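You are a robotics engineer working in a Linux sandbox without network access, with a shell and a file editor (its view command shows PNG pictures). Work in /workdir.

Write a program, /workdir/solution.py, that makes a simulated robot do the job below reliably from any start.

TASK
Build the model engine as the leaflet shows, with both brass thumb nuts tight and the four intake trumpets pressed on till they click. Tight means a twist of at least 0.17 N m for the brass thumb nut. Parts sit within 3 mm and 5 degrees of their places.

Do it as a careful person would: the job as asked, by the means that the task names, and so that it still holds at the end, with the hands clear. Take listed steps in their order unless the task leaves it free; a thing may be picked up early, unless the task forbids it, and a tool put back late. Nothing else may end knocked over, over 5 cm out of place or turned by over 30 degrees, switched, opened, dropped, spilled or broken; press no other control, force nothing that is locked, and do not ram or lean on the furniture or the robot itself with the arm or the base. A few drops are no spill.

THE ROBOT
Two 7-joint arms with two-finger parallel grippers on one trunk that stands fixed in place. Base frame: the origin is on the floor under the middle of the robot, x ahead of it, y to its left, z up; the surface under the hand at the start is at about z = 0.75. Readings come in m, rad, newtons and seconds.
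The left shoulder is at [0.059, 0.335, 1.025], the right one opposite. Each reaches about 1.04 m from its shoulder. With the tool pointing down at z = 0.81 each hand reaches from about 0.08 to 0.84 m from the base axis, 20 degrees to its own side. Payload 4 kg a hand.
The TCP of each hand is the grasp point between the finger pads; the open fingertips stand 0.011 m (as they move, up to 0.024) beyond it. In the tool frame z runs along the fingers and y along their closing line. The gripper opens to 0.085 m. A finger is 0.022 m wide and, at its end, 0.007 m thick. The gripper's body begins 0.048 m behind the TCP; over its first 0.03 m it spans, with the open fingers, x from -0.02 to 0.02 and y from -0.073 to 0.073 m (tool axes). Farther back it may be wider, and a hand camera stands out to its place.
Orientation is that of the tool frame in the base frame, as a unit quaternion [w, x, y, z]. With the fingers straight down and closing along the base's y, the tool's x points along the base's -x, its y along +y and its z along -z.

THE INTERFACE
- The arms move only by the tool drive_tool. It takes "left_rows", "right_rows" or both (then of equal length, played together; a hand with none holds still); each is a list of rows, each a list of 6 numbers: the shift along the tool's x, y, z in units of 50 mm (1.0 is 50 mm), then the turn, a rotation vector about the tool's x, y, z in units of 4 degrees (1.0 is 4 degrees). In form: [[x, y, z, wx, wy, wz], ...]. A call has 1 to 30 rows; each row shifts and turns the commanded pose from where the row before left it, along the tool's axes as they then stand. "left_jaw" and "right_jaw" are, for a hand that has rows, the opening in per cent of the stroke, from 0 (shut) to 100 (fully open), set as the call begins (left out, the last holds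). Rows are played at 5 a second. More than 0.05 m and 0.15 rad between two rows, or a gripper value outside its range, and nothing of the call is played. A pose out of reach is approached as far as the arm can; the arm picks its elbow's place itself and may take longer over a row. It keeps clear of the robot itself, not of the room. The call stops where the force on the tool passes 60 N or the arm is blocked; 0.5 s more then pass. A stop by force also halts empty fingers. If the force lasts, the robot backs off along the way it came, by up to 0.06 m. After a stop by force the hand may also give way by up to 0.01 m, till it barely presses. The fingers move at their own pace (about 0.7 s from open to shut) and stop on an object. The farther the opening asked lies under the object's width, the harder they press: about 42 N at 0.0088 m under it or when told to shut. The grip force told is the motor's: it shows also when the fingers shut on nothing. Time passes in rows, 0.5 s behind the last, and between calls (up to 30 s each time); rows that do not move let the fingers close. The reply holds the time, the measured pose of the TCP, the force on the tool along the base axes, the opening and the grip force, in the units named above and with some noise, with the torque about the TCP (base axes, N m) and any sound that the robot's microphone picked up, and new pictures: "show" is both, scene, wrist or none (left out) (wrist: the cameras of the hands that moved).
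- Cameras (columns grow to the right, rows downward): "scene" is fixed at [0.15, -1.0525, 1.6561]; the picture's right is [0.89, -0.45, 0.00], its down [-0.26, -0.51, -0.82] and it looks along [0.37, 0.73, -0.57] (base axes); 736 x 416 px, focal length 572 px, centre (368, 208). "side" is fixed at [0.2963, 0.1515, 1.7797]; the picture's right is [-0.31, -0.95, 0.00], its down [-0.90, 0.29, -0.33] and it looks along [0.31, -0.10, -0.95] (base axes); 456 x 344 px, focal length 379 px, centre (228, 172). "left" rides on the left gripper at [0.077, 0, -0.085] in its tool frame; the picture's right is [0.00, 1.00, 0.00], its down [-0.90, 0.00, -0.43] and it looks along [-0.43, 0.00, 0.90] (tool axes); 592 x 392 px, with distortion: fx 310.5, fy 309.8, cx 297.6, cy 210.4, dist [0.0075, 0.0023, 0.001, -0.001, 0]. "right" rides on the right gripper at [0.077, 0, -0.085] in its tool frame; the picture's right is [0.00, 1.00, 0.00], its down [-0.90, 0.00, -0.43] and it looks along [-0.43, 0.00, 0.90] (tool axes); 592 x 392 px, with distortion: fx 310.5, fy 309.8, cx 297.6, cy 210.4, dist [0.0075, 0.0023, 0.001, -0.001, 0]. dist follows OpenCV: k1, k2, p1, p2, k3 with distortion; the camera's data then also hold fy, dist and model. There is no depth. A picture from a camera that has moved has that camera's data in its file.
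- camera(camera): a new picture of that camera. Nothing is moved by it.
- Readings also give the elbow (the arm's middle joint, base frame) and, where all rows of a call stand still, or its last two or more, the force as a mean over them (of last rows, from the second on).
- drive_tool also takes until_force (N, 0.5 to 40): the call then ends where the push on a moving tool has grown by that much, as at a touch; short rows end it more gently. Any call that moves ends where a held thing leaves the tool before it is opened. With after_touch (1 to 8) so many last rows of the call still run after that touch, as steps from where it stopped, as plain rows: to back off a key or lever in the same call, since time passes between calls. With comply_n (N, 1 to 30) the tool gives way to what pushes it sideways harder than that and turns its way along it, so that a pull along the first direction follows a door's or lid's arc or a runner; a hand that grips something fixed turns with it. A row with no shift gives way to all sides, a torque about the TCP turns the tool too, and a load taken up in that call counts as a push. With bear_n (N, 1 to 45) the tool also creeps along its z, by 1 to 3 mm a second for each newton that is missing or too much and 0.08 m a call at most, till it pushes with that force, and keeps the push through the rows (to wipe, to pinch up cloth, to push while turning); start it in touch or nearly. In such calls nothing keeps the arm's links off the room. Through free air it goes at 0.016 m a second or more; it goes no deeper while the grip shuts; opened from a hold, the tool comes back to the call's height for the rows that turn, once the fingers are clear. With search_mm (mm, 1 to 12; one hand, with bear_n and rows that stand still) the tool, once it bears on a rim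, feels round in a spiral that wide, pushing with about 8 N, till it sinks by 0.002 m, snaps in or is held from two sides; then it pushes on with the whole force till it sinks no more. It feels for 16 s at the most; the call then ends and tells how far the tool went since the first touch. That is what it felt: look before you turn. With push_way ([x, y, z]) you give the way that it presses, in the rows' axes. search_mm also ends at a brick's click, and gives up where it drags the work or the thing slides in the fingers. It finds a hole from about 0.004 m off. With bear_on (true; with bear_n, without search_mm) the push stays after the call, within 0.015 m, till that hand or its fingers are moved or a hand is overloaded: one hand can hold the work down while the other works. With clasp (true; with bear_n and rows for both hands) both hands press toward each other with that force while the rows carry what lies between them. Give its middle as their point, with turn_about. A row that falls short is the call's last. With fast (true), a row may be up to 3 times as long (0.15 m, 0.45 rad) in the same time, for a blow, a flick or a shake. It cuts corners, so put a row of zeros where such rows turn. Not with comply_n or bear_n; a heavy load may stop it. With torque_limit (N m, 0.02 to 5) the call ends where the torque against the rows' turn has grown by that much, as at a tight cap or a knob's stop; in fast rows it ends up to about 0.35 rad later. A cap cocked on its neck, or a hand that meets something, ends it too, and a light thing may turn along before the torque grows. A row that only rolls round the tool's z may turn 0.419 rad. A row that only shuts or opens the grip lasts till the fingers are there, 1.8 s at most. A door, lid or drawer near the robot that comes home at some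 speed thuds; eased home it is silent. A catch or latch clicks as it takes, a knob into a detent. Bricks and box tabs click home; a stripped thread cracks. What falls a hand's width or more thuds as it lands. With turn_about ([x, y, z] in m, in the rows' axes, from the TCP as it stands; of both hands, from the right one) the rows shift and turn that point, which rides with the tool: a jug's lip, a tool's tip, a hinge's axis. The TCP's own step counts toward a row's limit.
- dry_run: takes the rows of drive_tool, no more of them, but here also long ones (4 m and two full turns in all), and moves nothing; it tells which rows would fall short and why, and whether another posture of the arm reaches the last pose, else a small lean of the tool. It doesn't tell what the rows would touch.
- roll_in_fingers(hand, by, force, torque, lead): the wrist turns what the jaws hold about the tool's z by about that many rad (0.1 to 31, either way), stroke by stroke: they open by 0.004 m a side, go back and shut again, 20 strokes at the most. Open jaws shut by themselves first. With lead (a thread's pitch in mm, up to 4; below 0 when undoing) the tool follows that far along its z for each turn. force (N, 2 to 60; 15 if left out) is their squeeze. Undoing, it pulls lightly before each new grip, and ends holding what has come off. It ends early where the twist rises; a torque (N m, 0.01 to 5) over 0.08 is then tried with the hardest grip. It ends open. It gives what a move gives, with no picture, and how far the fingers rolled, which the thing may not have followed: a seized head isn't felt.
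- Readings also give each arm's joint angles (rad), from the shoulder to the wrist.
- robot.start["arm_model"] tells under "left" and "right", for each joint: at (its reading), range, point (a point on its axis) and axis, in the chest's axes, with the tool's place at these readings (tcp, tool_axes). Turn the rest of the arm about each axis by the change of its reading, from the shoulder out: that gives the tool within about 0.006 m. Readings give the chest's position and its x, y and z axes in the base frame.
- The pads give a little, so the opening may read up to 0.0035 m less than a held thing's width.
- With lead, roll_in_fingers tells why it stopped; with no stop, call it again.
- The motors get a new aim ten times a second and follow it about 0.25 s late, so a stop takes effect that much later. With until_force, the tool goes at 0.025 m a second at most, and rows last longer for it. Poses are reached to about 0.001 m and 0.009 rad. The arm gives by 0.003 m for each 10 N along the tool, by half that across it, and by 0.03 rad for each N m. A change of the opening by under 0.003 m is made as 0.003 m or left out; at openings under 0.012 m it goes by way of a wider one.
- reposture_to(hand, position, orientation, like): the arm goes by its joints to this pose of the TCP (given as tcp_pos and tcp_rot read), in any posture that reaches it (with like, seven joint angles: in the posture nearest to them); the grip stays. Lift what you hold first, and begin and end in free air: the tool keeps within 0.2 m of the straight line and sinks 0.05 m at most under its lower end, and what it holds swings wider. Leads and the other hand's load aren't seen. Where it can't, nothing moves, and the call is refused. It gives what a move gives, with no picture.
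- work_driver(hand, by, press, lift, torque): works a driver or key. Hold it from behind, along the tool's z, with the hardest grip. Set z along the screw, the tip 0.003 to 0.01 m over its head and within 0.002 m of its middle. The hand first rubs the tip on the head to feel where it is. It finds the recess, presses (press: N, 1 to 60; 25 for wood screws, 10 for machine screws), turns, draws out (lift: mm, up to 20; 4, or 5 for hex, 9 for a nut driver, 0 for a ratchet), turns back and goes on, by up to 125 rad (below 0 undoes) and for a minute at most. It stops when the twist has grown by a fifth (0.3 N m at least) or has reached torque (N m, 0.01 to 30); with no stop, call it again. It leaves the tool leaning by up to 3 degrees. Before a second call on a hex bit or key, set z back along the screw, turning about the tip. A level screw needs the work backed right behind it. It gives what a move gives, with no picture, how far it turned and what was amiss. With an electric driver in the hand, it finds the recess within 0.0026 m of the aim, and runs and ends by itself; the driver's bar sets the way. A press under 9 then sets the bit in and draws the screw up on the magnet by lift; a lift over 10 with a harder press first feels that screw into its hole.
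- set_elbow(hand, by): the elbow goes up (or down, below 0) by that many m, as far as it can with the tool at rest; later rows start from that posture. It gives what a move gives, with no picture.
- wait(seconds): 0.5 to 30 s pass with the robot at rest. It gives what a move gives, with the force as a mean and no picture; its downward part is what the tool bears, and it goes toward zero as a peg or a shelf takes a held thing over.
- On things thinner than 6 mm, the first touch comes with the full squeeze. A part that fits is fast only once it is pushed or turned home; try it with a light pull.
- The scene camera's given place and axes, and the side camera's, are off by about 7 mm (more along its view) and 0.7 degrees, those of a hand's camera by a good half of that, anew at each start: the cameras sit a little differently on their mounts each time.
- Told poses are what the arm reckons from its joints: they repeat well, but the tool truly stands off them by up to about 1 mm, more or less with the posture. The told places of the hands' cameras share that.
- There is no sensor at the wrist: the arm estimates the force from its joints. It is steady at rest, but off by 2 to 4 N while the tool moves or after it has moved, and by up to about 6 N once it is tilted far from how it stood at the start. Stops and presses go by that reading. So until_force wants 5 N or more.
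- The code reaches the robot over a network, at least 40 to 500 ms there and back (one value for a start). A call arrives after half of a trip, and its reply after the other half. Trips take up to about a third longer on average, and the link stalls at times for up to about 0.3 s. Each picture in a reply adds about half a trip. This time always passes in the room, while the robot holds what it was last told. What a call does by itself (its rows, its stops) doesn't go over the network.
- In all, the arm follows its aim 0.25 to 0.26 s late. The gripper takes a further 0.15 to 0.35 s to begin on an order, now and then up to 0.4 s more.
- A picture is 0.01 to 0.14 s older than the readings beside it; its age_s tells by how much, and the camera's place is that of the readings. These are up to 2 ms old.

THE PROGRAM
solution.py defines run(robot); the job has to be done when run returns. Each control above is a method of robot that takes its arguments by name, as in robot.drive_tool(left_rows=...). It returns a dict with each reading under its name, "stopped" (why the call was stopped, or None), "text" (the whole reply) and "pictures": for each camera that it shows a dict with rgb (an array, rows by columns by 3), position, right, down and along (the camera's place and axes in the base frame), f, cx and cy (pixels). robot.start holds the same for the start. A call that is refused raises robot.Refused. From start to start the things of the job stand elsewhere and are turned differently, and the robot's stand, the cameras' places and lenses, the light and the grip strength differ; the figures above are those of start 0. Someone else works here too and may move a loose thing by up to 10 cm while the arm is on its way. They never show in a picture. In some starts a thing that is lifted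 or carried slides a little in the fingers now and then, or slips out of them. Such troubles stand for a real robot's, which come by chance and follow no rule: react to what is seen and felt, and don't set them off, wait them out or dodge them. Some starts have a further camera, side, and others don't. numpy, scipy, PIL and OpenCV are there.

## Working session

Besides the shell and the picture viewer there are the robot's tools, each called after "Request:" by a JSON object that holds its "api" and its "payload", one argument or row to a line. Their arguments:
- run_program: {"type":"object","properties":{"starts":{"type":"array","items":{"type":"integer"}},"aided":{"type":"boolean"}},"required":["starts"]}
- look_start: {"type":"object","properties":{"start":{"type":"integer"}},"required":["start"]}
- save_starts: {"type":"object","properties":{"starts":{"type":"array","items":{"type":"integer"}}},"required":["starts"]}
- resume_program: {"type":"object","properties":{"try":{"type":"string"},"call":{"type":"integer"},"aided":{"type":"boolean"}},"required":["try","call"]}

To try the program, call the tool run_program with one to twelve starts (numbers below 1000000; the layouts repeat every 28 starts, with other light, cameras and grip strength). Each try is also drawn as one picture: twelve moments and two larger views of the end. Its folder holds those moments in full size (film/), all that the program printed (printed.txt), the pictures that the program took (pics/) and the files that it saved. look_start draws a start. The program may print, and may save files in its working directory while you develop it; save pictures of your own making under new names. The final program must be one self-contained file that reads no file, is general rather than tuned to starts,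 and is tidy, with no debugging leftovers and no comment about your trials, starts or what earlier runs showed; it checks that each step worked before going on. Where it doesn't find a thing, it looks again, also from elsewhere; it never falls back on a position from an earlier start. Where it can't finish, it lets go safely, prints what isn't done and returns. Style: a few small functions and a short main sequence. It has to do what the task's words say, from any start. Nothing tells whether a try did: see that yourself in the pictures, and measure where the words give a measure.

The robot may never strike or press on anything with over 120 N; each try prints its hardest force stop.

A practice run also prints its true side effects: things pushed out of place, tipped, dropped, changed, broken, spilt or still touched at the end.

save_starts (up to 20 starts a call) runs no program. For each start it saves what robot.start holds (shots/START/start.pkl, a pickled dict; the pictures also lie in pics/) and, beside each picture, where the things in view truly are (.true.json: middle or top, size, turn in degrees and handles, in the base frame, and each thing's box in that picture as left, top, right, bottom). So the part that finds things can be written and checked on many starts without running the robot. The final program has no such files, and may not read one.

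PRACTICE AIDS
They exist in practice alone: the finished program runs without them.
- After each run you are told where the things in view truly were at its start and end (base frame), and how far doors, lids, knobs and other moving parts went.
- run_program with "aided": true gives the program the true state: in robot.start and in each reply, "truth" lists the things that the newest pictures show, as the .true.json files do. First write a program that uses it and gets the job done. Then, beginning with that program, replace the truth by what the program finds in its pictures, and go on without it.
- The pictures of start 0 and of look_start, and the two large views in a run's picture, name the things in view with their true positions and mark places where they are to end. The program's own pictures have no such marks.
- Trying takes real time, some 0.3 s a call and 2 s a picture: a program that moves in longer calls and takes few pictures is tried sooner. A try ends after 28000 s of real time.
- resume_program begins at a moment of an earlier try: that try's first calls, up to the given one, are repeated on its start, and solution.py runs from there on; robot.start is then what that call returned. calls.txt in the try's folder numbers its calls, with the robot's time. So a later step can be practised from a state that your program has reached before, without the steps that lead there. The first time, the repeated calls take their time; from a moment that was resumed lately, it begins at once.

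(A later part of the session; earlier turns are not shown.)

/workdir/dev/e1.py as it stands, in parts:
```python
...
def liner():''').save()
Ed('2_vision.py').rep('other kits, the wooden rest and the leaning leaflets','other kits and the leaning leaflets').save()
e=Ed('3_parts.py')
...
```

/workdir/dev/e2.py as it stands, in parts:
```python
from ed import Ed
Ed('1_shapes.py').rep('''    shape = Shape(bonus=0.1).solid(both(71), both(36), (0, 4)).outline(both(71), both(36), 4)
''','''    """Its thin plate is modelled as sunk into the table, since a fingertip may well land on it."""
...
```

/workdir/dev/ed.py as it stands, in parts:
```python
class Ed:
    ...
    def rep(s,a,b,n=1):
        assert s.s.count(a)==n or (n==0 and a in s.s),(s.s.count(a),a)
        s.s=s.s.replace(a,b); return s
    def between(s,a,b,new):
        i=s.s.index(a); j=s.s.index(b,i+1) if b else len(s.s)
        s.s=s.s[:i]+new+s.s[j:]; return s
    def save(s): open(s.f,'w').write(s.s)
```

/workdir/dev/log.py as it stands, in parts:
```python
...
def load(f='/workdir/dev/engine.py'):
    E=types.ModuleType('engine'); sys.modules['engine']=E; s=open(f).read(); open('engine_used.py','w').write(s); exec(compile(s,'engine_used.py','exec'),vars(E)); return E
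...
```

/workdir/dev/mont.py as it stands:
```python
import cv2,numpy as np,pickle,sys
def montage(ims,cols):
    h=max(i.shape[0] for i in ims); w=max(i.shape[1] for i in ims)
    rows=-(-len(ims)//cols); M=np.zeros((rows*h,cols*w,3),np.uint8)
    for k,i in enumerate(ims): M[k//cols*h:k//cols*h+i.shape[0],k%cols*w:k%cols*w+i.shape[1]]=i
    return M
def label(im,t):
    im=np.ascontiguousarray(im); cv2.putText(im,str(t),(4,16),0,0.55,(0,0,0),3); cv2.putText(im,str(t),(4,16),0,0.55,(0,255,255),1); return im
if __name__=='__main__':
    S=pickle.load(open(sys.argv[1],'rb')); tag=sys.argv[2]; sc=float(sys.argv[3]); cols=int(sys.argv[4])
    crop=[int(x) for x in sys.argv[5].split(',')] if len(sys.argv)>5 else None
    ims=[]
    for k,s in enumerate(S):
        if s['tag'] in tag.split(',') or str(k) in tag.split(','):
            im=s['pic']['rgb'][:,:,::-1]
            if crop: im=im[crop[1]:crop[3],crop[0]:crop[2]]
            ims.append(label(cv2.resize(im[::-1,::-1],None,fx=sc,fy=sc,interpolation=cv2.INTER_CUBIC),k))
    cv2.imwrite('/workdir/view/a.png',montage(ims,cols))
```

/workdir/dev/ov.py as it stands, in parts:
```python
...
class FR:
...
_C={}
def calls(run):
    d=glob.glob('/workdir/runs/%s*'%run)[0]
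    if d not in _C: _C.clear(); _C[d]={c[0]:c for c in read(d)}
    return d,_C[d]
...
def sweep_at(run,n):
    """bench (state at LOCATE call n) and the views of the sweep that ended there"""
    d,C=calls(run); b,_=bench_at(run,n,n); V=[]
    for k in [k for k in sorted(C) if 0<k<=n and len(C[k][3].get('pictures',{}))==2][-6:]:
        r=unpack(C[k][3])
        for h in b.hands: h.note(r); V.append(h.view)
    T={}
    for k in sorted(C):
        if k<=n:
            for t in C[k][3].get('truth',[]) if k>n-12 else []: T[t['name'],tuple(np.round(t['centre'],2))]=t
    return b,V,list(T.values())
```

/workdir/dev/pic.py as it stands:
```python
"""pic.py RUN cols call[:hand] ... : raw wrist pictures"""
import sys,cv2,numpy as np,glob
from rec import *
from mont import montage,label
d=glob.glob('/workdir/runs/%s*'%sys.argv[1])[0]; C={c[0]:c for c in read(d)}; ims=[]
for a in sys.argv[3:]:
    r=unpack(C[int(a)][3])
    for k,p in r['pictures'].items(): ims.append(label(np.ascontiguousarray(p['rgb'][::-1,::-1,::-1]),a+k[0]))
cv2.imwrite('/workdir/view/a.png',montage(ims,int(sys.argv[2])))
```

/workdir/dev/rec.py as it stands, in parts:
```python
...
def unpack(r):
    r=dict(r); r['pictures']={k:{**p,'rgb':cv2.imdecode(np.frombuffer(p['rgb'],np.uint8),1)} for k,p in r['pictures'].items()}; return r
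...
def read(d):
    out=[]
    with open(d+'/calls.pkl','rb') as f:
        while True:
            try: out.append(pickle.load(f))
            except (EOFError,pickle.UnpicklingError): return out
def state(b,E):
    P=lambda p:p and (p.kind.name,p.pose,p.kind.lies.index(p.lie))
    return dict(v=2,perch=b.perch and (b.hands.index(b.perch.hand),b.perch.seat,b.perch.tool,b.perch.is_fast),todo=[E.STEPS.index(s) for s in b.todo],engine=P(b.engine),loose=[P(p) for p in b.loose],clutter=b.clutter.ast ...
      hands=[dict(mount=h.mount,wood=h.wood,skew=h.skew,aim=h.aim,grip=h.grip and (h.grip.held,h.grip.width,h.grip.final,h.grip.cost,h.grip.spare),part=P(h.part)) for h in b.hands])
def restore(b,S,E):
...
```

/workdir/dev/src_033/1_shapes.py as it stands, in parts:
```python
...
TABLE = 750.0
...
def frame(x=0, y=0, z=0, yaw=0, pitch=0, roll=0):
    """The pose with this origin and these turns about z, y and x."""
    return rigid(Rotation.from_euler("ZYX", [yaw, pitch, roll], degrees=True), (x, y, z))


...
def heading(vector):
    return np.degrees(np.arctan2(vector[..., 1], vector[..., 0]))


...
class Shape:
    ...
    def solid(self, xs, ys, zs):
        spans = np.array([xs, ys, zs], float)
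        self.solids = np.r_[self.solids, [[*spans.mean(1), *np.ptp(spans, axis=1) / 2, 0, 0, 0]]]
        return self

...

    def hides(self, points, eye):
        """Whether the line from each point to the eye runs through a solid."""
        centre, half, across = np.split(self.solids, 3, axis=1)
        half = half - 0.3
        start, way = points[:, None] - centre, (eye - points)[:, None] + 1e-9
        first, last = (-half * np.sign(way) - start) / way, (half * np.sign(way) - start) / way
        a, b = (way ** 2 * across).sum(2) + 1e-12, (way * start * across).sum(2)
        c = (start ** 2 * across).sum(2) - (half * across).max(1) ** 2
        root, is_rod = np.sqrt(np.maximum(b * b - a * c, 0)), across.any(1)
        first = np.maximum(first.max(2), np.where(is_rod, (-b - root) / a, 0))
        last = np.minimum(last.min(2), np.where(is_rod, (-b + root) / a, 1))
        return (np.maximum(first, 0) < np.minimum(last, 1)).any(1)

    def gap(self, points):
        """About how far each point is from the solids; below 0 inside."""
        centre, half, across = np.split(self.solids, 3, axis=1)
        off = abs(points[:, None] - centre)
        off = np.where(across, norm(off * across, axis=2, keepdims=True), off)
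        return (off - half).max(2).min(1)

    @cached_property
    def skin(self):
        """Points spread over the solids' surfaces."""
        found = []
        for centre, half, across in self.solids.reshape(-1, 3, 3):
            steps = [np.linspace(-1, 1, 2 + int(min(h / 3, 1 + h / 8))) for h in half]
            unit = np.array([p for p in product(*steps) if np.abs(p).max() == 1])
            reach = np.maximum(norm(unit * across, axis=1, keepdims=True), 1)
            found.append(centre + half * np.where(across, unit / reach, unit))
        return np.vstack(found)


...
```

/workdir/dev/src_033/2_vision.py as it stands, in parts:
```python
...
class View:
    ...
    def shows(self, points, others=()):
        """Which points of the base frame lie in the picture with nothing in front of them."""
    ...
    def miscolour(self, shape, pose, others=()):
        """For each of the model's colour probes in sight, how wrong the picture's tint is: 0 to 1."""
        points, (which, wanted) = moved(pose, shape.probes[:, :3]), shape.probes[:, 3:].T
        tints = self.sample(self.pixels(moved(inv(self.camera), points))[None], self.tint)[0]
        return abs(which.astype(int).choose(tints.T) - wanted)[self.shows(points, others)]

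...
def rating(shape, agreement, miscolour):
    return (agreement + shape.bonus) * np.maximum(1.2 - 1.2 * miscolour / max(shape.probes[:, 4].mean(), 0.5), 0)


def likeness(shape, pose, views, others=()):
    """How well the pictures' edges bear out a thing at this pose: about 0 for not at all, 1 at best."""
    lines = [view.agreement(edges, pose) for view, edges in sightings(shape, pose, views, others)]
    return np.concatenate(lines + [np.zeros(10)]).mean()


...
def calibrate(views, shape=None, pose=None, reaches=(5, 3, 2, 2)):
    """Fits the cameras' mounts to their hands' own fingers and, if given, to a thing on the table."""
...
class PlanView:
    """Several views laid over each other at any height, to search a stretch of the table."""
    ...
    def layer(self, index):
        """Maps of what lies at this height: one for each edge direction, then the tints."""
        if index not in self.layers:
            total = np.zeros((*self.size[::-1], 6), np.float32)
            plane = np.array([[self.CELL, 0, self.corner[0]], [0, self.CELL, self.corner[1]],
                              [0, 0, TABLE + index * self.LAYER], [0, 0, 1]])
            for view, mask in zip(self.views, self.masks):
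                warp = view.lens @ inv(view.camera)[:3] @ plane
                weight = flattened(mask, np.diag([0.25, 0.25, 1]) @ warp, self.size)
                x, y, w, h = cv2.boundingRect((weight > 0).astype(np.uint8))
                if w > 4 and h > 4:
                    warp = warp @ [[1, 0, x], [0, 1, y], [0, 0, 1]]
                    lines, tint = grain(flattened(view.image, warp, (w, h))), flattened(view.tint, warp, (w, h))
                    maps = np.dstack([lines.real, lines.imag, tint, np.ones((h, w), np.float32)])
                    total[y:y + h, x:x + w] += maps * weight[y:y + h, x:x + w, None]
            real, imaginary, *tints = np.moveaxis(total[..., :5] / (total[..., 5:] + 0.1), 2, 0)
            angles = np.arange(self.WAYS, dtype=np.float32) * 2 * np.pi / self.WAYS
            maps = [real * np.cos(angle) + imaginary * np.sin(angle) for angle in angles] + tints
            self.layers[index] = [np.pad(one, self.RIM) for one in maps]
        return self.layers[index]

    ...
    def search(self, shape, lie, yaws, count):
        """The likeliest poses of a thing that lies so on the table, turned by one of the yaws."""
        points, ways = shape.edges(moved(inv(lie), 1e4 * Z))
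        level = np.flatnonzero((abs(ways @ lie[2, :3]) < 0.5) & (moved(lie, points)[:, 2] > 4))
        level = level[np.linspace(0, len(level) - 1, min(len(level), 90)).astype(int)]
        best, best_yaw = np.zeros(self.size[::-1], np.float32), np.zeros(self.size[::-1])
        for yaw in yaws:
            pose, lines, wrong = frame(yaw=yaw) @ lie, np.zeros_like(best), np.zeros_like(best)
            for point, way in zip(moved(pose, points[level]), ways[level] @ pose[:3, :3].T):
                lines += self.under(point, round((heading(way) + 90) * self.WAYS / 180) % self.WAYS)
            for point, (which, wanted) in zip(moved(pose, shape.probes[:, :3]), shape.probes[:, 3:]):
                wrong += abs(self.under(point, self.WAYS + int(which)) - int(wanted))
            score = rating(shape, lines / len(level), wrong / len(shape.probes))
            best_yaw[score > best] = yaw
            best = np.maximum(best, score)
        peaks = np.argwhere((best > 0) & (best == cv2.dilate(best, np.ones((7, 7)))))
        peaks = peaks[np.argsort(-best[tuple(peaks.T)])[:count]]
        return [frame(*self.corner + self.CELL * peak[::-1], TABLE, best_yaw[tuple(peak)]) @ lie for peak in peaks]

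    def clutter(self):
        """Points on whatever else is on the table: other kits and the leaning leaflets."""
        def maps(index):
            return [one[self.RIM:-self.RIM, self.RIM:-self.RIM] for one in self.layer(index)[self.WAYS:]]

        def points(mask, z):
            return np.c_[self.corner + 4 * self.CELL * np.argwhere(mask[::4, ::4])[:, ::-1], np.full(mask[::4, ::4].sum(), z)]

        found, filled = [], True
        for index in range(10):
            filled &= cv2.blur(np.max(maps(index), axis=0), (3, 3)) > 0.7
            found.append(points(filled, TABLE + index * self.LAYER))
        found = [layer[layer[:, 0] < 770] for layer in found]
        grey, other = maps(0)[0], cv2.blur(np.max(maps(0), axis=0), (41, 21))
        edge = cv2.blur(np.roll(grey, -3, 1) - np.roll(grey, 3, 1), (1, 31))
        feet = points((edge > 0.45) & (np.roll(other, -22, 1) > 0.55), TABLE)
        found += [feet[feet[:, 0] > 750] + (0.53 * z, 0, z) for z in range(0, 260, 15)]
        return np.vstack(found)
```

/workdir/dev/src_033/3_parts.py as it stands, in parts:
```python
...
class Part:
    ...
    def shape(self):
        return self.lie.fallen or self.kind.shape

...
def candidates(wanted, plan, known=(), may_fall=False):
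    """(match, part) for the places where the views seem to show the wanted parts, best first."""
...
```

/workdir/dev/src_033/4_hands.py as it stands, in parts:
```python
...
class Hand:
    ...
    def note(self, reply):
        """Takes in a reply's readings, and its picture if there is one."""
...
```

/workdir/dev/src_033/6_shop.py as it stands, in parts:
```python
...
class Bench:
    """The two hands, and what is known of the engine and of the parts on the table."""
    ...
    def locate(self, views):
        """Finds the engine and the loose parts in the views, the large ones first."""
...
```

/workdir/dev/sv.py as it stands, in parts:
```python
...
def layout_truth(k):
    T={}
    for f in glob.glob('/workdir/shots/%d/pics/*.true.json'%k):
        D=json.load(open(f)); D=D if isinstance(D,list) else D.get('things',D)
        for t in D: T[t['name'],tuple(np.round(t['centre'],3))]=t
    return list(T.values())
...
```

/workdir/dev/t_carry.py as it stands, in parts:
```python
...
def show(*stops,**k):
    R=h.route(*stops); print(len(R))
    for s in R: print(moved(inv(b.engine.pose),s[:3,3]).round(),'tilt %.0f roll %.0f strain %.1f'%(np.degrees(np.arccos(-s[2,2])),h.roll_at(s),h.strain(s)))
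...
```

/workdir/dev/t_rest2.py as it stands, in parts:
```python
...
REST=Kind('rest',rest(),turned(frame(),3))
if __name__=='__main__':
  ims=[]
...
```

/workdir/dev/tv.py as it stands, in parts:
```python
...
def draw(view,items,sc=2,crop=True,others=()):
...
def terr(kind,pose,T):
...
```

```bash
cd /workdir/dev; cat > t_mem.py <<'E'
from ov import *
import resource,cProfile,pstats
rss=lambda:resource.getrusage(0).ru_maxrss/1024
b,V,T=sweep_at('032_start53',8); import ov; ov._C.clear(); print('loaded',rss()); b.loose=[]
for h in b.hands: h.mount=MOUNT
P=cProfile.Profile(); P.enable()
t=time.process_time(); b.calibrate(V); print('calibrate',rss(),time.process_time()-t)
t=time.process_time(); b.locate(V); print('locate',rss(),time.process_time()-t,len(b.loose))
P.disable(); pstats.Stats(P).sort_stats('tottime').print_stats(16)
E
python t_mem.py | cut -c1-150; for r in 75 77 81 76; do echo == $r;  grep "PRINT\|!!\|NOT SEATED\|LOCATE" ../runs/033_start$r/log.txt | grep -v "NOT SEATED 1.. thumb" | cut -c1-190; done
```

```text
loaded 170.734375
calibrate 328.578125 6.8249381389999995
locate 695.3203125 45.416518744 16
         6640685 function calls (6635353 primitive calls) in 52.341 seconds

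   Ordered by: internal time
   List reduced from 298 to 16 due to restriction <16>

   ncalls  tottime  percall  cumtime  percall filename:lineno(function)
       22   19.444    0.884   32.505    1.477 /workdir/dev/engine.py:562(search)
   328287    9.024    0.000    9.024    0.000 {method 'reduce' of 'numpy.ufunc' objects}
    33238    6.826    0.000   16.206    0.000 /workdir/dev/engine.py:135(hides)
     1512    2.775    0.002    2.775    0.002 {warpPerspective}
   107957    1.068    0.000   13.731    0.000 /workdir/dev/engine.py:536(layer)
    11856    1.017    0.000    1.017    0.000 {remap}
     1128    0.910    0.001    0.977    0.001 /workdir/dev/engine.py:427(rating)
   107945    0.639    0.000   10.561    0.000 /workdir/dev/engine.py:557(under)
    28747    0.619    0.000    0.619    0.000 {built-in method builtins.abs}
   115125    0.576    0.000    0.592    0.000 /workdir/dev/engine.py:52(moved)
     3496    0.529    0.000    2.973    0.001 /workdir/dev/engine.py:392(measure)
      516    0.522    0.001    1.259    0.002 /workdir/dev/engine.py:311(grain)
     5700    0.385    0.000   13.834    0.002 /workdir/dev/engine.py:354(shows)
    41326    0.345    0.000    0.361    0.000 /workdir/dev/engine.py:350(pixels)


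== 75
   8   16 LOCATE 78s engine [594.4 19.4 -90.0] {'block': 1, 'cover': 1, ' head': 1, 'shaft': 2, ' rest': 1, 'b nut': 2, 'umpet': 4, 'liner': 4}
 439 1281 PRINT The engine is built.
== 77
   8   17 LOCATE 77s engine [616.4 -68.6 -87.1] {'block': 1, 'cover': 1, ' head': 1, 'shaft': 2, ' rest': 1, 'b nut': 2, 'umpet': 4, 'liner': 4}
  33   79    !! take the cylinder block slipped out of the fingers [] [32.1]
  33   79 PRINT Trouble: the cylinder block slipped out of the fingers
  42  101 LOCATE 42s engine [616.5 -69.2 -87.1] {'block': 1, 'cover': 1, ' head': 1, ' rest': 1, 'b nut': 2, 'umpet': 4, 'shaft': 1, 'liner': 4}
 375 1186 PRINT Trouble: the intake trumpet slipped out of the fingers
 383 1207 LOCATE 38s engine [616.3 -68.6 -87.2] {' rest': 1, 'umpet': 2}
 385 1246   NOT SEATED inf intake trumpet 13/20/29 [-0.1 0.5 11.9 -0.6 0.2 -0.0]
 477 1441 PRINT The engine is built.
== 81
   8   18 LOCATE 78s engine [597.7 -69.1 93.4] {'block': 1, 'cover': 1, ' head': 1, 'shaft': 2, ' rest': 1, 'b nut': 2, 'umpet': 4, 'liner': 4}
  47  117    !! take the fingers did not find the cylinder liner [] [-5.4]
  47  117 PRINT Trouble: the fingers did not find the cylinder liner
  56  139 LOCATE 40s engine [597.8 -69.1 93.4] {'cover': 1, ' head': 1, 'umpet': 4, 'b nut': 2, 'shaft': 1, 'liner': 4}
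 344 1087   NOT SEATED 1.0 intake trumpet 62/63/60 [-0.2 -0.2 3.7 0.3 -0.5 0.0]
 407 1204 PRINT The engine is built.
== 76
   8   13 LOCATE 96s engine [509.9 -142.0 3.9] {'block': 1, 'cover': 1, ' head': 1, 'shaft': 2, ' rest': 1, 'b nut': 2, 'umpet': 4, 'liner': 4}
  14   32    !! spot the crankshaft is not where it was [9.6 9.6 4.3 4.3] [24.5]
  14   32    !! take the crankshaft is not where it was [9.6 9.6 4.3 4.3] [24.5]
  14   32 PRINT Trouble: the crankshaft is not where it was
  23   55 LOCATE 53s engine [509.7 -141.9 3.8] {'block': 1, 'cover': 1, ' head': 1, 'shaft': 2, ' rest': 1, 'b nut': 2, 'umpet': 4, 'liner': 4}
  29  103    !! spot the crankshaft is not where it was [15.4 15.4 12.3 12.3] [26.3]
  29  103    !! take the crankshaft is not where it was [15.4 15.4 12.3 12.3] [26.3]
  29  103 PRINT Trouble: the crankshaft is not where it was
  46  145 LOCATE 80s engine [509.9 -142.0 3.9] {'block': 1, 'cover': 1, ' head': 1, 'shaft': 2, ' rest': 1, 'b nut': 2, 'umpet': 4, 'liner': 4}
  52  198    !! spot the crankshaft is not where it was [11.1 11.1 11.5 11.5] [37.5]
  52  198    !! take the crankshaft is not where it was [11.1 11.1 11.5 11.5] [37.5]
  52  198 PRINT Trouble: the crankshaft is not where it was
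  69  236 LOCATE 77s engine [509.8 -142.0 3.9] {'block': 1, 'cover': 1, ' head': 1, 'shaft': 2, ' rest': 1, 'b nut': 2, 'umpet': 4, 'liner': 4}
  98  327    !! take the camshaft slipped out of the fingers [] [31.7]
  98  327 PRINT Trouble: the camshaft slipped out of the fingers
 107  347 LOCATE 41s engine [509.6 -142.0 3.9] {'block': 1, 'cover': 1, ' head': 1, ' rest': 1, 'b nut': 2, 'umpet': 4, 'liner': 4, 'shaft': 1}
 119  405    !! take the camshaft slipped out of the fingers [] [34.2]
 119  405 PRINT Trouble: the camshaft slipped out of the fingers
 137  443 LOCATE 66s engine [509.7 -142.1 3.9] {'block': 1, 'cover': 1, ' head': 1, ' rest': 1, 'b nut': 2, 'umpet': 4, 'shaft': 1, 'liner': 4}
 534 1559 PRINT The engine is built.
```

```bash
cd /workdir/dev; python - <<'E'
from ed import Ed
e=Ed('1_shapes.py')
e.between("    def hides(self, points, eye):","    def gap(","""    def hides(self, points, eye):
        \"\"\"Whether the line from each point to the eye runs through a solid.\"\"\"
        centre, half, across = self.solids[:, :3], self.solids[:, 3:6] - 0.3, self.solids[:, 6:]
        way = eye - points + 1e-9
        is_near = norm(np.cross(way, eye - centre.mean(0)), axis=1) < self.radius * norm(way, axis=1)
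        if not is_near.any():
            return is_near
        start, way = points[is_near, None] - centre, way[is_near, None]
        first, last = (-half * np.sign(way) - start) / way, (half * np.sign(way) - start) / way
        a, b = (way ** 2 * across).sum(2) + 1e-12, (way * start * across).sum(2)
        c = (start ** 2 * across).sum(2) - (half * across).max(1) ** 2
        root, is_rod = np.sqrt(np.maximum(b * b - a * c, 0)), across.any(1)
        first = np.maximum(first.max(2), np.where(is_rod, (-b - root) / a, 0))
        last = np.minimum(last.min(2), np.where(is_rod, (-b + root) / a, 1))
        is_near[is_near] = (np.maximum(first, 0) < np.minimum(last, 1)).any(1)
        return is_near

""")
e.rep('''    @cached_property
    def skin(self):''','''    @cached_property
    def radius(self):
        centre = self.solids[:, :3]
        return norm(abs(centre - centre.mean(0)) + self.solids[:, 3:6], axis=1).max()

    @cached_property
    def skin(self):''')
e.save()
e=Ed('2_vision.py')
e.rep('"""Maps of what lies at this height: one for each edge direction, then the tints."""','"""Maps in per cent of what lies at this height: one for each edge direction, then the tints."""')
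e.rep("np.moveaxis(total[..., :5] / (total[..., 5:] + 0.1), 2, 0)","np.moveaxis(100 * total[..., :5] / (total[..., 5:] + 0.1), 2, 0)")
e.rep("[np.pad(one, self.RIM) for one in maps]","[np.pad(np.rint(one).astype(np.int16), self.RIM) for one in maps]")
e.rep("pose, lines, wrong = frame(yaw=yaw) @ lie, np.zeros_like(best), np.zeros_like(best)","pose, (lines, wrong) = frame(yaw=yaw) @ lie, np.zeros((2, *best.shape), np.int16)")
e.rep("- int(wanted))","- 100 * int(wanted))")
e.rep("score = rating(shape, lines / len(level), wrong / len(shape.probes))","score = rating(shape, lines / np.float32(100 * len(level)), wrong / np.float32(100 * len(shape.probes)))")
e.rep("np.maximum(1.2 - 1.2 * miscolour / max(shape.probes[:, 4].mean(), 0.5), 0)","np.maximum(1.2 - 1.2 / max(float(shape.probes[:, 4].mean()), 0.5) * miscolour, 0)")
e.rep("(3, 3)) > 0.7","(3, 3)) > 70").rep("(edge > 0.45)","(edge > 45)").rep("> 0.55), TABLE)","> 55), TABLE)")
e.save()
E
python t_mem.py | cut -c1-150; python pic.py 033_start76 3 14 29 52
```

```text
loaded 170.87890625
calibrate 291.6015625 5.184273353
locate 478.046875 25.918466129 16
         8591082 function calls (8585747 primitive calls) in 29.580 seconds

   Ordered by: internal time
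   List reduced from 297 to 16 due to restriction <16>

   ncalls  tottime  percall  cumtime  percall filename:lineno(function)
       22    5.752    0.261   13.662    0.621 /workdir/dev/engine.py:571(search)
   266254    4.970    0.000    4.970    0.000 {method 'reduce' of 'numpy.ufunc' objects}
    33238    3.472    0.000    9.897    0.000 /workdir/dev/engine.py:135(hides)
     1512    2.078    0.001    2.078    0.001 {warpPerspective}
   107957    1.175    0.000    7.692    0.000 /workdir/dev/engine.py:545(layer)
    11856    0.990    0.000    0.990    0.000 {remap}
   115125    0.529    0.000    0.543    0.000 /workdir/dev/engine.py:52(moved)
   107945    0.525    0.000    6.569    0.000 /workdir/dev/engine.py:566(under)
     3496    0.519    0.000    2.893    0.001 /workdir/dev/engine.py:401(measure)
      516    0.495    0.001    1.183    0.002 /workdir/dev/engine.py:320(grain)
     1128    0.466    0.000    0.511    0.000 /workdir/dev/engine.py:436(rating)
```

```bash
cd /workdir/dev; cut -c1-200 ../runs/033_start76/log.txt | grep -v "  eng" | head -75
```

```text
   8   13 LOCATE 96s engine [509.9 -142.0 3.9] {'block': 1, 'cover': 1, ' head': 1, 'shaft': 2, ' rest': 1, 'b nut': 2, 'umpet': 4, 'liner': 4}
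  10   17 PLAN crankshaft l cost 9 from [647.4 285.0 8.5] tilt 11 -> seat tilt 10 0.3s J56 [18.8 72.4]
  12   26   spot 10/10/17/17/13/13/5/5 m 37 [-60.1 -1.9 5.8 0.0 -1.7 0.2]
  13   26 PLAN crankshaft l cost 9 from [707.7 286.8 13.5] tilt 20 -> seat tilt 0 0.3s J56 [-7.7 80.4]
  14   32    !! spot the crankshaft is not where it was [9.6 9.6 4.3 4.3] [24.5]
  14   32    !! take the crankshaft is not where it was [9.6 9.6 4.3 4.3] [24.5]
  14   32 PRINT Trouble: the crankshaft is not where it was
  23   55 LOCATE 53s engine [509.7 -141.9 3.8] {'block': 1, 'cover': 1, ' head': 1, 'shaft': 2, ' rest': 1, 'b nut': 2, 'umpet': 4, 'liner': 4}
  25   89 PLAN crankshaft l cost 8 from [646.5 285.2 8.5] tilt 1 -> seat tilt 0 0.2s J56 [18.7 72.0]
  27   98   spot 6/6/9/9/18/18/7/7 m 32 [-38.9 1.0 0.7 0.0 0.0 0.6]
  28   98 PLAN crankshaft l cost 8 from [685.4 284.1 8.5] tilt 1 -> seat tilt 0 0.2s J56 [-7.8 59.6]
  29  103    !! spot the crankshaft is not where it was [15.4 15.4 12.3 12.3] [26.3]
  29  103    !! take the crankshaft is not where it was [15.4 15.4 12.3 12.3] [26.3]
  29  103 PRINT Trouble: the crankshaft is not where it was
  46  145 LOCATE 80s engine [509.9 -142.0 3.9] {'block': 1, 'cover': 1, ' head': 1, 'shaft': 2, ' rest': 1, 'b nut': 2, 'umpet': 4, 'liner': 4}
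  48  179 PLAN crankshaft l cost 12 from [647.2 285.2 9.9] tilt 10 -> seat tilt 0 0.3s J56 [18.9 68.3]
  49  186   spot 3/3/11/11/13/13/16/16 m 41 [-3.3 -2.1 3.7 -6.3 -0.0 -179.3]
  50  186 PLAN crankshaft l cost 11 from [650.6 287.3 13.5] tilt 20 -> seat tilt 0 0.5s J56 [-6.9 60.9]
  52  198    !! spot the crankshaft is not where it was [11.1 11.1 11.5 11.5] [37.5]
  52  198    !! take the crankshaft is not where it was [11.1 11.1 11.5 11.5] [37.5]
  52  198 PRINT Trouble: the crankshaft is not where it was
  69  236 LOCATE 77s engine [509.8 -142.0 3.9] {'block': 1, 'cover': 1, ' head': 1, 'shaft': 2, ' rest': 1, 'b nut': 2, 'umpet': 4, 'liner': 4}
  71  268 PLAN crankshaft r cost 9 from [710.1 -81.7 24.8] tilt 10 -> seat tilt 0 0.8s J56 [40.0 84.6]
  72  273   spot 51/51/8/8/62/62/13/13 m 31 [-0.1 -0.7 -0.3 0.0 0.0 0.2]
  78  282   took w 23.9
  79  287   held 15/55/31/33/47/22/34/13 [-0.5 0.0 -0.9 0.0 2.0 0.2] w 23.9
  81  294   lower left 0.1 [0.4 0.3 63.8] F [-1.4 -0.9 -0.7] 
  82  295   held 17/37/29/35/43/28/32/47 [-0.1 -0.0 0.1 -0.0 -0.1 -0.0] w 23.9
  87  300   lower left -0.4 [-0.4 0.8 49.8] F [0.1 -1.0 -0.1] 
  89  304   SEATED 0.0 crankshaft 54/55/24 [-0.1 -0.1 0.0 0.0 0.1 -0.2]
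  90  304 PLAN camshaft r cost 35 from [641.7 -116.8 6.0] tilt 0 -> stage0 [400.0 20.0] tilt 0 4.7s J56 [51.0 68.8]
  91  315   spot 19/19/4/4/16/16/7/7 m 31 [-5.9 -0.0 -0.2 0.0 -0.0 0.2]
  93  319   lower left 7.7  F [1.9 -2.5 11.1] 
  95  323   lower left 8.2  F [-0.3 -1.6 2.7] STOP
  98  327    TEXT: stopped in row 3 (right hand): the held thing left the tool; the commanded pose is now the measured one | 
  98  327    !! take the camshaft slipped out of the fingers [] [31.7]
  98  327 PRINT Trouble: the camshaft slipped out of the fingers
 107  347 LOCATE 41s engine [509.6 -142.0 3.9] {'block': 1, 'cover': 1, ' head': 1, ' rest': 1, 'b nut': 2, 'umpet': 4, 'liner': 4, 'shaft': 1}
 109  381 PLAN camshaft r cost 36 from [637.3 -116.8 5.8] tilt 0 -> stage0 [400.0 20.0] tilt 0 4.0s J56 [48.1 88.7]
 111  392   spot 6/6/2/2/5/5/7/7 m 34 [0.2 0.6 -0.1 0.0 0.0 -0.4]
 113  397   lower left 8.8  F [-0.7 0.7 3.4] STOP
 115  400   lower left 8.7  F [-1.2 -2.3 14.4] 
 119  405    TEXT: stopped in row 3 (right hand): the held thing left the tool; the commanded pose is now the measured one | 
 119  405    !! take the camshaft slipped out of the fingers [] [34.2]
 119  405 PRINT Trouble: the camshaft slipped out of the fingers
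 137  443 LOCATE 66s engine [509.7 -142.1 3.9] {'block': 1, 'cover': 1, ' head': 1, ' rest': 1, 'b nut': 2, 'umpet': 4, 'shaft': 1, 'liner': 4}
 139  476 PLAN cylinder block r cost 3 from [469.9 115.1 0.1] tilt 0 -> seat tilt 0 1.3s J56 [47.1 88.4]
 140  479   spot 57/57/48/48/82/82/58/58 m 46 [-0.7 0.1 -0.2 -0.0 -0.0 0.3]
 144  486   took w 36.1
 145  491   held 40/74/19/47/60/33/35/70 [0.3 -0.1 -0.3 0.0 0.6 0.2] w 36.1
 148  495   lower left -0.3 [0.8 0.2 143.7] F [-1.2 -0.7 -1.3] 
 149  496   held 39/74/20/53/61/36/34/68 [0.1 -0.1 -0.0 0.0 0.0 0.0] w 36.1
 154  505   lower left 3.8 [-0.0 -0.3 44.5] F [0.2 -1.1 7.7] 
 157  510   SEATED 0.1 cylinder block 76/76/75 [-0.2 0.3 0.4 -0.2 0.2 -0.1]
 158  510 PLAN cylinder liner r cost 6 from [652.1 -202.7 -0.1] tilt 10 -> seat tilt 10 0.9s J56 [26.1 59.2]
 159  515   spot 25/25/13/13/54/54/24/24 m 9 [-0.1 -0.4 -0.0 -0.0 0.0 0.0]
 163  522   took w 23.2
 164  526   held 6/20/13/57/13/5/46/19 [0.2 -0.1 0.8 0.3 -0.2 0.0] w 23.2
 166  530   lower left -0.5 [-41.7 -0.3 89.2] F [0.1 -1.0 1.1] 
 167  531   held 37/75/25/60/17/33/70/16 [0.1 -0.1 0.0 0.2 0.3 0.0] w 23.2
 172  537   lower left -0.1 [-41.9 -0.1 67.2] F [-0.5 -2.7 0.1] 
 174  540   SEATED 0.2 cylinder liner 85/84/84 [0.2 -0.1 -0.7 0.1 0.1 -0.0]
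 176  545 PLAN cylinder liner l cost 7 from [639.5 118.2 -0.0] tilt 10 -> seat tilt 10 0.6s J56 [11.6 72.8]
 177  549   spot 20/20/6/6/56/56/20/20 m 5 [0.1 0.8 -0.0 -0.0 0.0 -0.0]
 184  558   took w 23.6
 185  562   held 8/73/7/50/19/9/48/19 [-0.1 -0.2 0.5 0.3 0.1 0.0] w 23.6
 187  567   lower left 0.6 [-13.8 -0.0 90.4] F [-0.6 0.7 -0.9] 
 188  568   held 27/68/9/44/15/30/48/15 [-0.0 -0.1 0.0 0.2 0.0 0.0] w 23.6
 193  574   lower left -0.1 [-14.4 0.2 66.3] F [-0.2 0.1 -1.3] 
 195  577   SEATED 0.1 cylinder liner 77/76/76 [-0.3 -0.1 -0.5 0.0 -0.2 0.0]
 197  582 PLAN cylinder liner r cost 7 from [651.2 47.5 -0.2] tilt 10 -> seat tilt 10 0.5s J56 [34.6 82.9]
 198  587   spot 16/16/14/14/52/52/16/16 m 2 [-0.5 0.1 -0.0 0.0 -0.0 0.0]
 202  594   took w 23.2
 203  598   held -6/59/47/40/23/-10/0/13 [-0.3 -0.0 -2.1 0.1 1.6 0.0] w 22.8
 205  603   lower left -0.1 [14.1 -0.0 89.6] F [-1.4 -1.3 0.9] 
```

View /workdir/view/a.png

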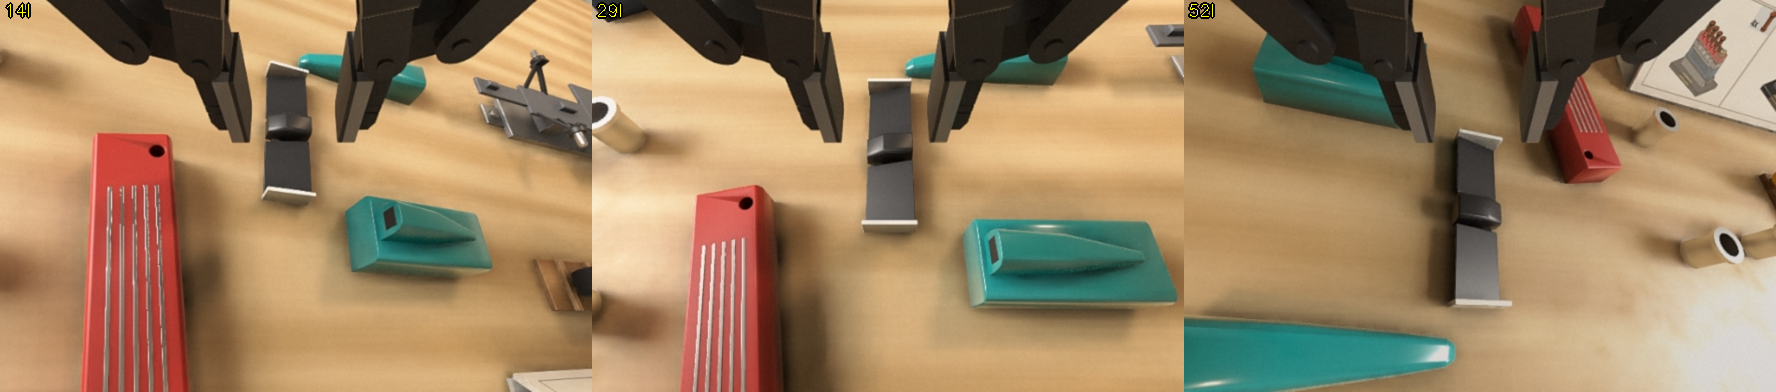

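```bash
cd /workdir/dev; cut -c1-200 ../runs/033_start76/log.txt | grep -v "  eng" | grep -A14 "PLAN camshaft" | tail -32;  cat > t_f6.py <<'E'
from ov import *
run='033_start76'
for n in (8,23):
    b,V,T=sweep_at(run,n)
    P=PlanView(V,BENCH,[(p.kind.shape,p.pose) for p in [b.engine]+b.loose if p.kind in (b.built,BLOCK,COVER,HEAD)])
    for s,p in candidates({CRANKSHAFT:2},P)[:6]:
        w=np.concatenate([v.miscolour(p.shape,p.pose,P.others) for v in V])
        print(n,'%.2f lik %.2f col %.2f'%(s,likeness(p.shape,p.pose,V,P.others),w.mean()),p.pose[:3,3],'%.0f'%heading(p.pose[:3,0]))
ims=[]
for pose in (frame(710.1,-81.7,774.8,-90),frame(647.4,285,758.5,0)):
    for v in V:
        if v.shows(pose[None,:3,3])[0]: ims.append(draw(v,[(CRANKSHAFT.shape,pose)],2))
show(ims,6,name='b')
E
python t_f6.py
```

```text
 107  347 LOCATE 41s engine [509.6 -142.0 3.9] {'block': 1, 'cover': 1, ' head': 1, ' rest': 1, 'b nut': 2, 'umpet': 4, 'liner': 4, 'shaft': 1}
 109  381 PLAN camshaft r cost 36 from [637.3 -116.8 5.8] tilt 0 -> stage0 [400.0 20.0] tilt 0 4.0s J56 [48.1 88.7]
 111  392   spot 6/6/2/2/5/5/7/7 m 34 [0.2 0.6 -0.1 0.0 0.0 -0.4]
 113  397   lower left 8.8  F [-0.7 0.7 3.4] STOP
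 115  400   lower left 8.7  F [-1.2 -2.3 14.4] 
 119  405    TEXT: stopped in row 3 (right hand): the held thing left the tool; the commanded pose is now the measured one | 
 119  405    !! take the camshaft slipped out of the fingers [] [34.2]
 119  405 PRINT Trouble: the camshaft slipped out of the fingers
 137  443 LOCATE 66s engine [509.7 -142.1 3.9] {'block': 1, 'cover': 1, ' head': 1, ' rest': 1, 'b nut': 2, 'umpet': 4, 'shaft': 1, 'liner': 4}
 139  476 PLAN cylinder block r cost 3 from [469.9 115.1 0.1] tilt 0 -> seat tilt 0 1.3s J56 [47.1 88.4]
 140  479   spot 57/57/48/48/82/82/58/58 m 46 [-0.7 0.1 -0.2 -0.0 -0.0 0.3]
 144  486   took w 36.1
 145  491   held 40/74/19/47/60/33/35/70 [0.3 -0.1 -0.3 0.0 0.6 0.2] w 36.1
 148  495   lower left -0.3 [0.8 0.2 143.7] F [-1.2 -0.7 -1.3] 
 149  496   held 39/74/20/53/61/36/34/68 [0.1 -0.1 -0.0 0.0 0.0 0.0] w 36.1
 154  505   lower left 3.8 [-0.0 -0.3 44.5] F [0.2 -1.1 7.7] 
--
 250  685 PLAN camshaft r cost 33 from [632.6 -117.5 6.1] tilt 10 -> seat tilt 10 1.8s J56 [58.3 84.9]
 251  692   spot 9/9/5/5/14/14/20/20 m 47 [0.1 0.6 -0.1 -0.0 -0.0 -0.1]
 253  697   lower left 2.6  F [2.0 -1.1 6.4] 
 257  702   took w 11.0
 258  707   held 6/31/20/20/12/20/31/9 [-0.0 -0.1 -0.2 -0.1 0.8 -0.1] w 11.0
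 260  710   lower left -0.0 [0.0 -0.4 125.7] F [-0.4 -1.3 0.2] 
 261  711   held 8/21/16/20/8/16/22/0 [-0.0 -0.0 0.1 0.0 -0.0 0.0] w 11.0
 264  715   lower left 3.2 [-0.0 -0.0 114.2] F [-0.7 -1.4 6.5] 
 267  719   SEATED 0.2 camshaft 36/15/7 [0.3 0.5 -0.2 -0.0 0.3 -0.2]
 269  724 PLAN cam cover l cost 7 from [760.9 217.3 0.4] tilt 10 -> seat tilt 10 0.1s J56 [1.1 72.3]
 270  728   spot 44/44/39/39/65/65/45/45 m 42 [0.5 0.8 -0.1 0.0 -0.0 0.2]
 276  737   took w 33.8
 277  742   held 74/74/52/39/21/44/40/45 [-0.7 -0.1 2.3 -0.1 0.2 0.0] w 33.8
 279  744   lower left 0.2 [-0.1 -0.1 144.2] F [-0.8 0.9 -0.6] 
 280  745   held 53/68/46/47/28/46/38/23 [-0.1 0.0 -0.1 0.1 -0.0 0.2] w 33.8
8 0.39 lik 0.15 col 0.25 [647.45 285.03 758.47] 180
8 0.37 lik 0.31 col 0.36 [709.48 -81.65 772.92] -91
8 0.35 lik -0.01 col 0.11 [ 398.51 -417.78  763.96] -91
8 0.35 lik -0.01 col 0.12 [ 398.74 -421.84  764.05] -92
8 0.34 lik 0.11 col 0.28 [646.21 285.87 761.63] 179
8 0.31 lik 0.10 col 0.30 [604.35 284.65 759.17] 2
23 0.41 lik 0.39 col 0.36 [710.32 -81.43 773.78] -90
23 0.39 lik 0.14 col 0.25 [646.5  285.19 758.49] 180
23 0.38 lik 0.12 col 0.25 [644.66 285.79 760.67] 179
23 0.33 lik 0.10 col 0.28 [604.48 284.42 758.13] 3
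23 0.32 lik 0.20 col 0.35 [713.9  -81.86 764.39] -91
23 0.24 lik 0.01 col 0.31 [ 650.34 -463.14  758.42] -145
```

View /workdir/view/b.png

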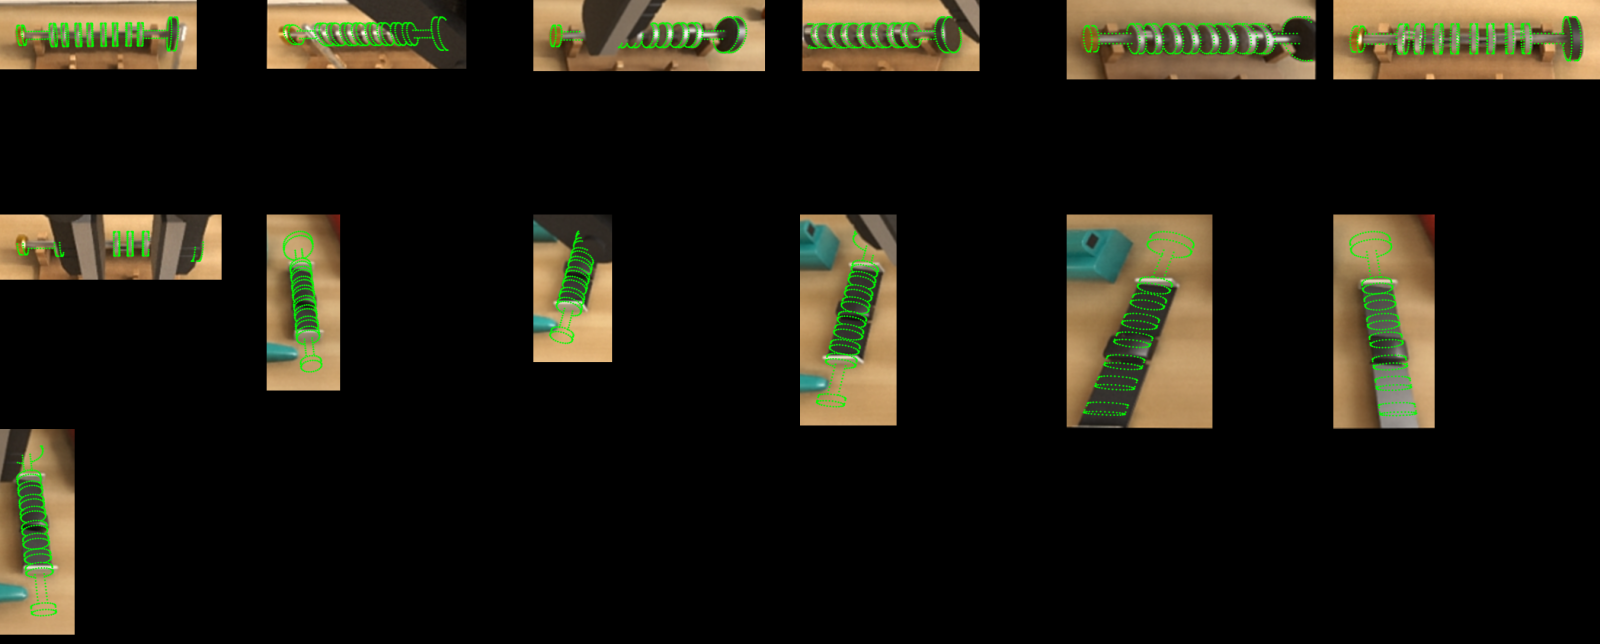

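```bash
cd /workdir/dev; python pic.py 033_start76 3 91 111 251
```

```text
(no output)
```

View /workdir/view/a.png

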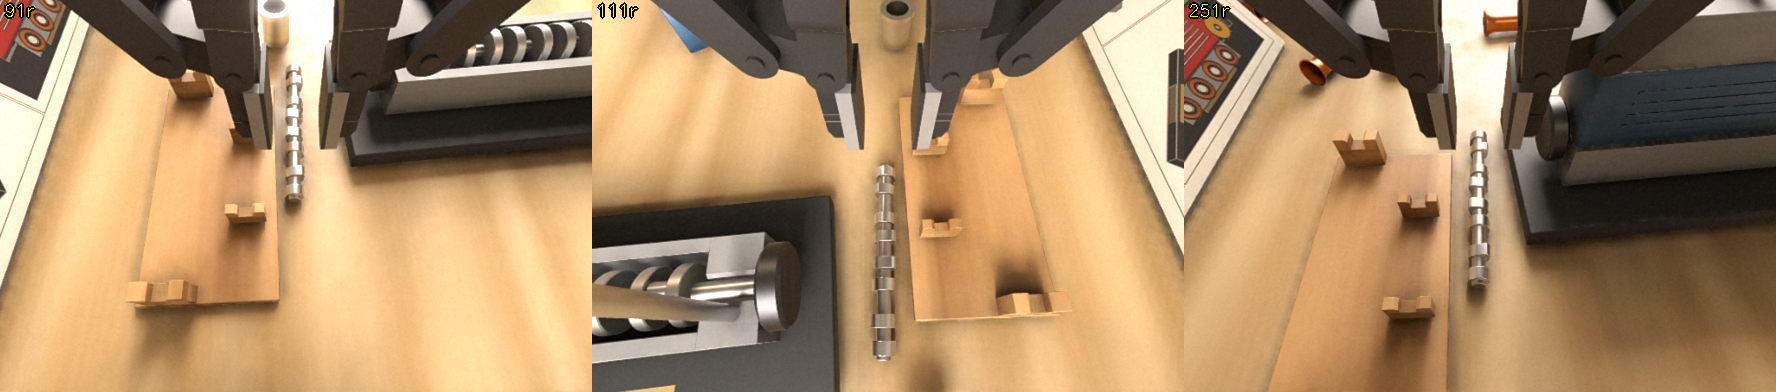

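```bash
cd /workdir/dev; cat > sv2.py <<'E'
"""first surveys of all recorded runs: for run,b,V,T in surveys2(part,of)"""
from ov import *
import json,ov
def layout_truth(k):
    T={}
    for f in glob.glob('/workdir/shots/%d/pics/*.true.json'%k):
        D=json.load(open(f)); D=D if isinstance(D,list) else D.get('things',D)
        for t in D: T[t['name'],tuple(np.round(t['centre'],3))]=t
    return list(T.values())
def first_calls(d):
    out=[]
    with open(d+'/calls.pkl','rb') as f:
        while len(out)<14:
            try: out.append(pickle.load(f))
            except EOFError: break
    return out
def surveys2(part=0,of=1,sel=None):
    seen=set(); runs=[]
    for d in sorted(glob.glob('/workdir/runs/0[2-9]*_start*'),reverse=True):
        k=int(d.split('start')[1].split('_')[0])
        if k in seen or not os.path.exists(d+'/calls.pkl') or first_calls(d)[0][0]: continue
        seen.add(k); runs.append((k,d))
    for k,d in sorted(runs)[part::of]:
        if sel and k not in sel: continue
        C=first_calls(d); b=Bench(FR(unpack(C[0][3]))); V=[]
        for c in [c for c in C[1:] if len(c[3].get('pictures',{}))==2][:6]:
            for h in b.hands: h.note(unpack(c[3])); V.append(h.view)
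        if len(V)<12: continue
        f='/workdir/dev/cache/s2_%d.pkl'%k
        if not os.path.exists(f):
            b.calibrate(V); b.locate(V); pickle.dump(state(b,E),open(f,'wb'))
        restore(b,pickle.load(open(f,'rb')),E)
        yield k,b,V,layout_truth(k%28)
if __name__=='__main__':
    for k,b,V,T in surveys2(int(sys.argv[1]),2):
        found=[b.engine]+b.loose; out={}; line='%d(%d)'%(k,k%28)
        for kinds,before in (((BLOCK,COVER),()),((HEAD,),(BLOCK,COVER)),((CRANKSHAFT,),(BLOCK,COVER,HEAD)),((CAMSHAFT,TRUMPET,LINER,NUT),(BLOCK,COVER,HEAD,CRANKSHAFT,REST))):
            P=PlanView(V,BENCH,[(p.kind.shape,p.pose) for p in found if p.kind in before or p.kind is b.built and before])
            for K in kinds:
                n=sum(s.kind is K for s in STEPS); C=[(s,K.lies.index(p.lie),p.pose,norm(terr(K,p.pose,T)[0]),terr(K,p.pose,T)[1]) for s,p in candidates({K:n+1},P)]; out[K.name]=C
                good={}
                for s,l,pose,d,a in C:
                    if d<7 and abs(a)<15: key=tuple(terr(K,pose,T)[2]['centre']); good[key]=max(good.get(key,0),s)
                line+=' %s %2.0f/%2.0f'%(K.name[-5:] if K is not CRANKSHAFT else 'crank',100*min(good.values()) if len(good)==n else -1,100*max([s for s,l,pose,d,a in C if d>60]+[0]))
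        pickle.dump(out,open('/workdir/dev/cache/c2_%d.pkl'%k,'wb')); print(line,'rest' if any(p.kind is REST for p in found) else '',flush=True)
E
(python sv2.py 0 > /tmp/o0 2>&1 & python sv2.py 1 > /tmp/o1 2>&1; wait; cat /tmp/o0 /tmp/o1 | sort -n)
```

```text
Still running in the background as job /tmp/bash_jobs.1000/61a96a1f49d5 (pid 17103).
```

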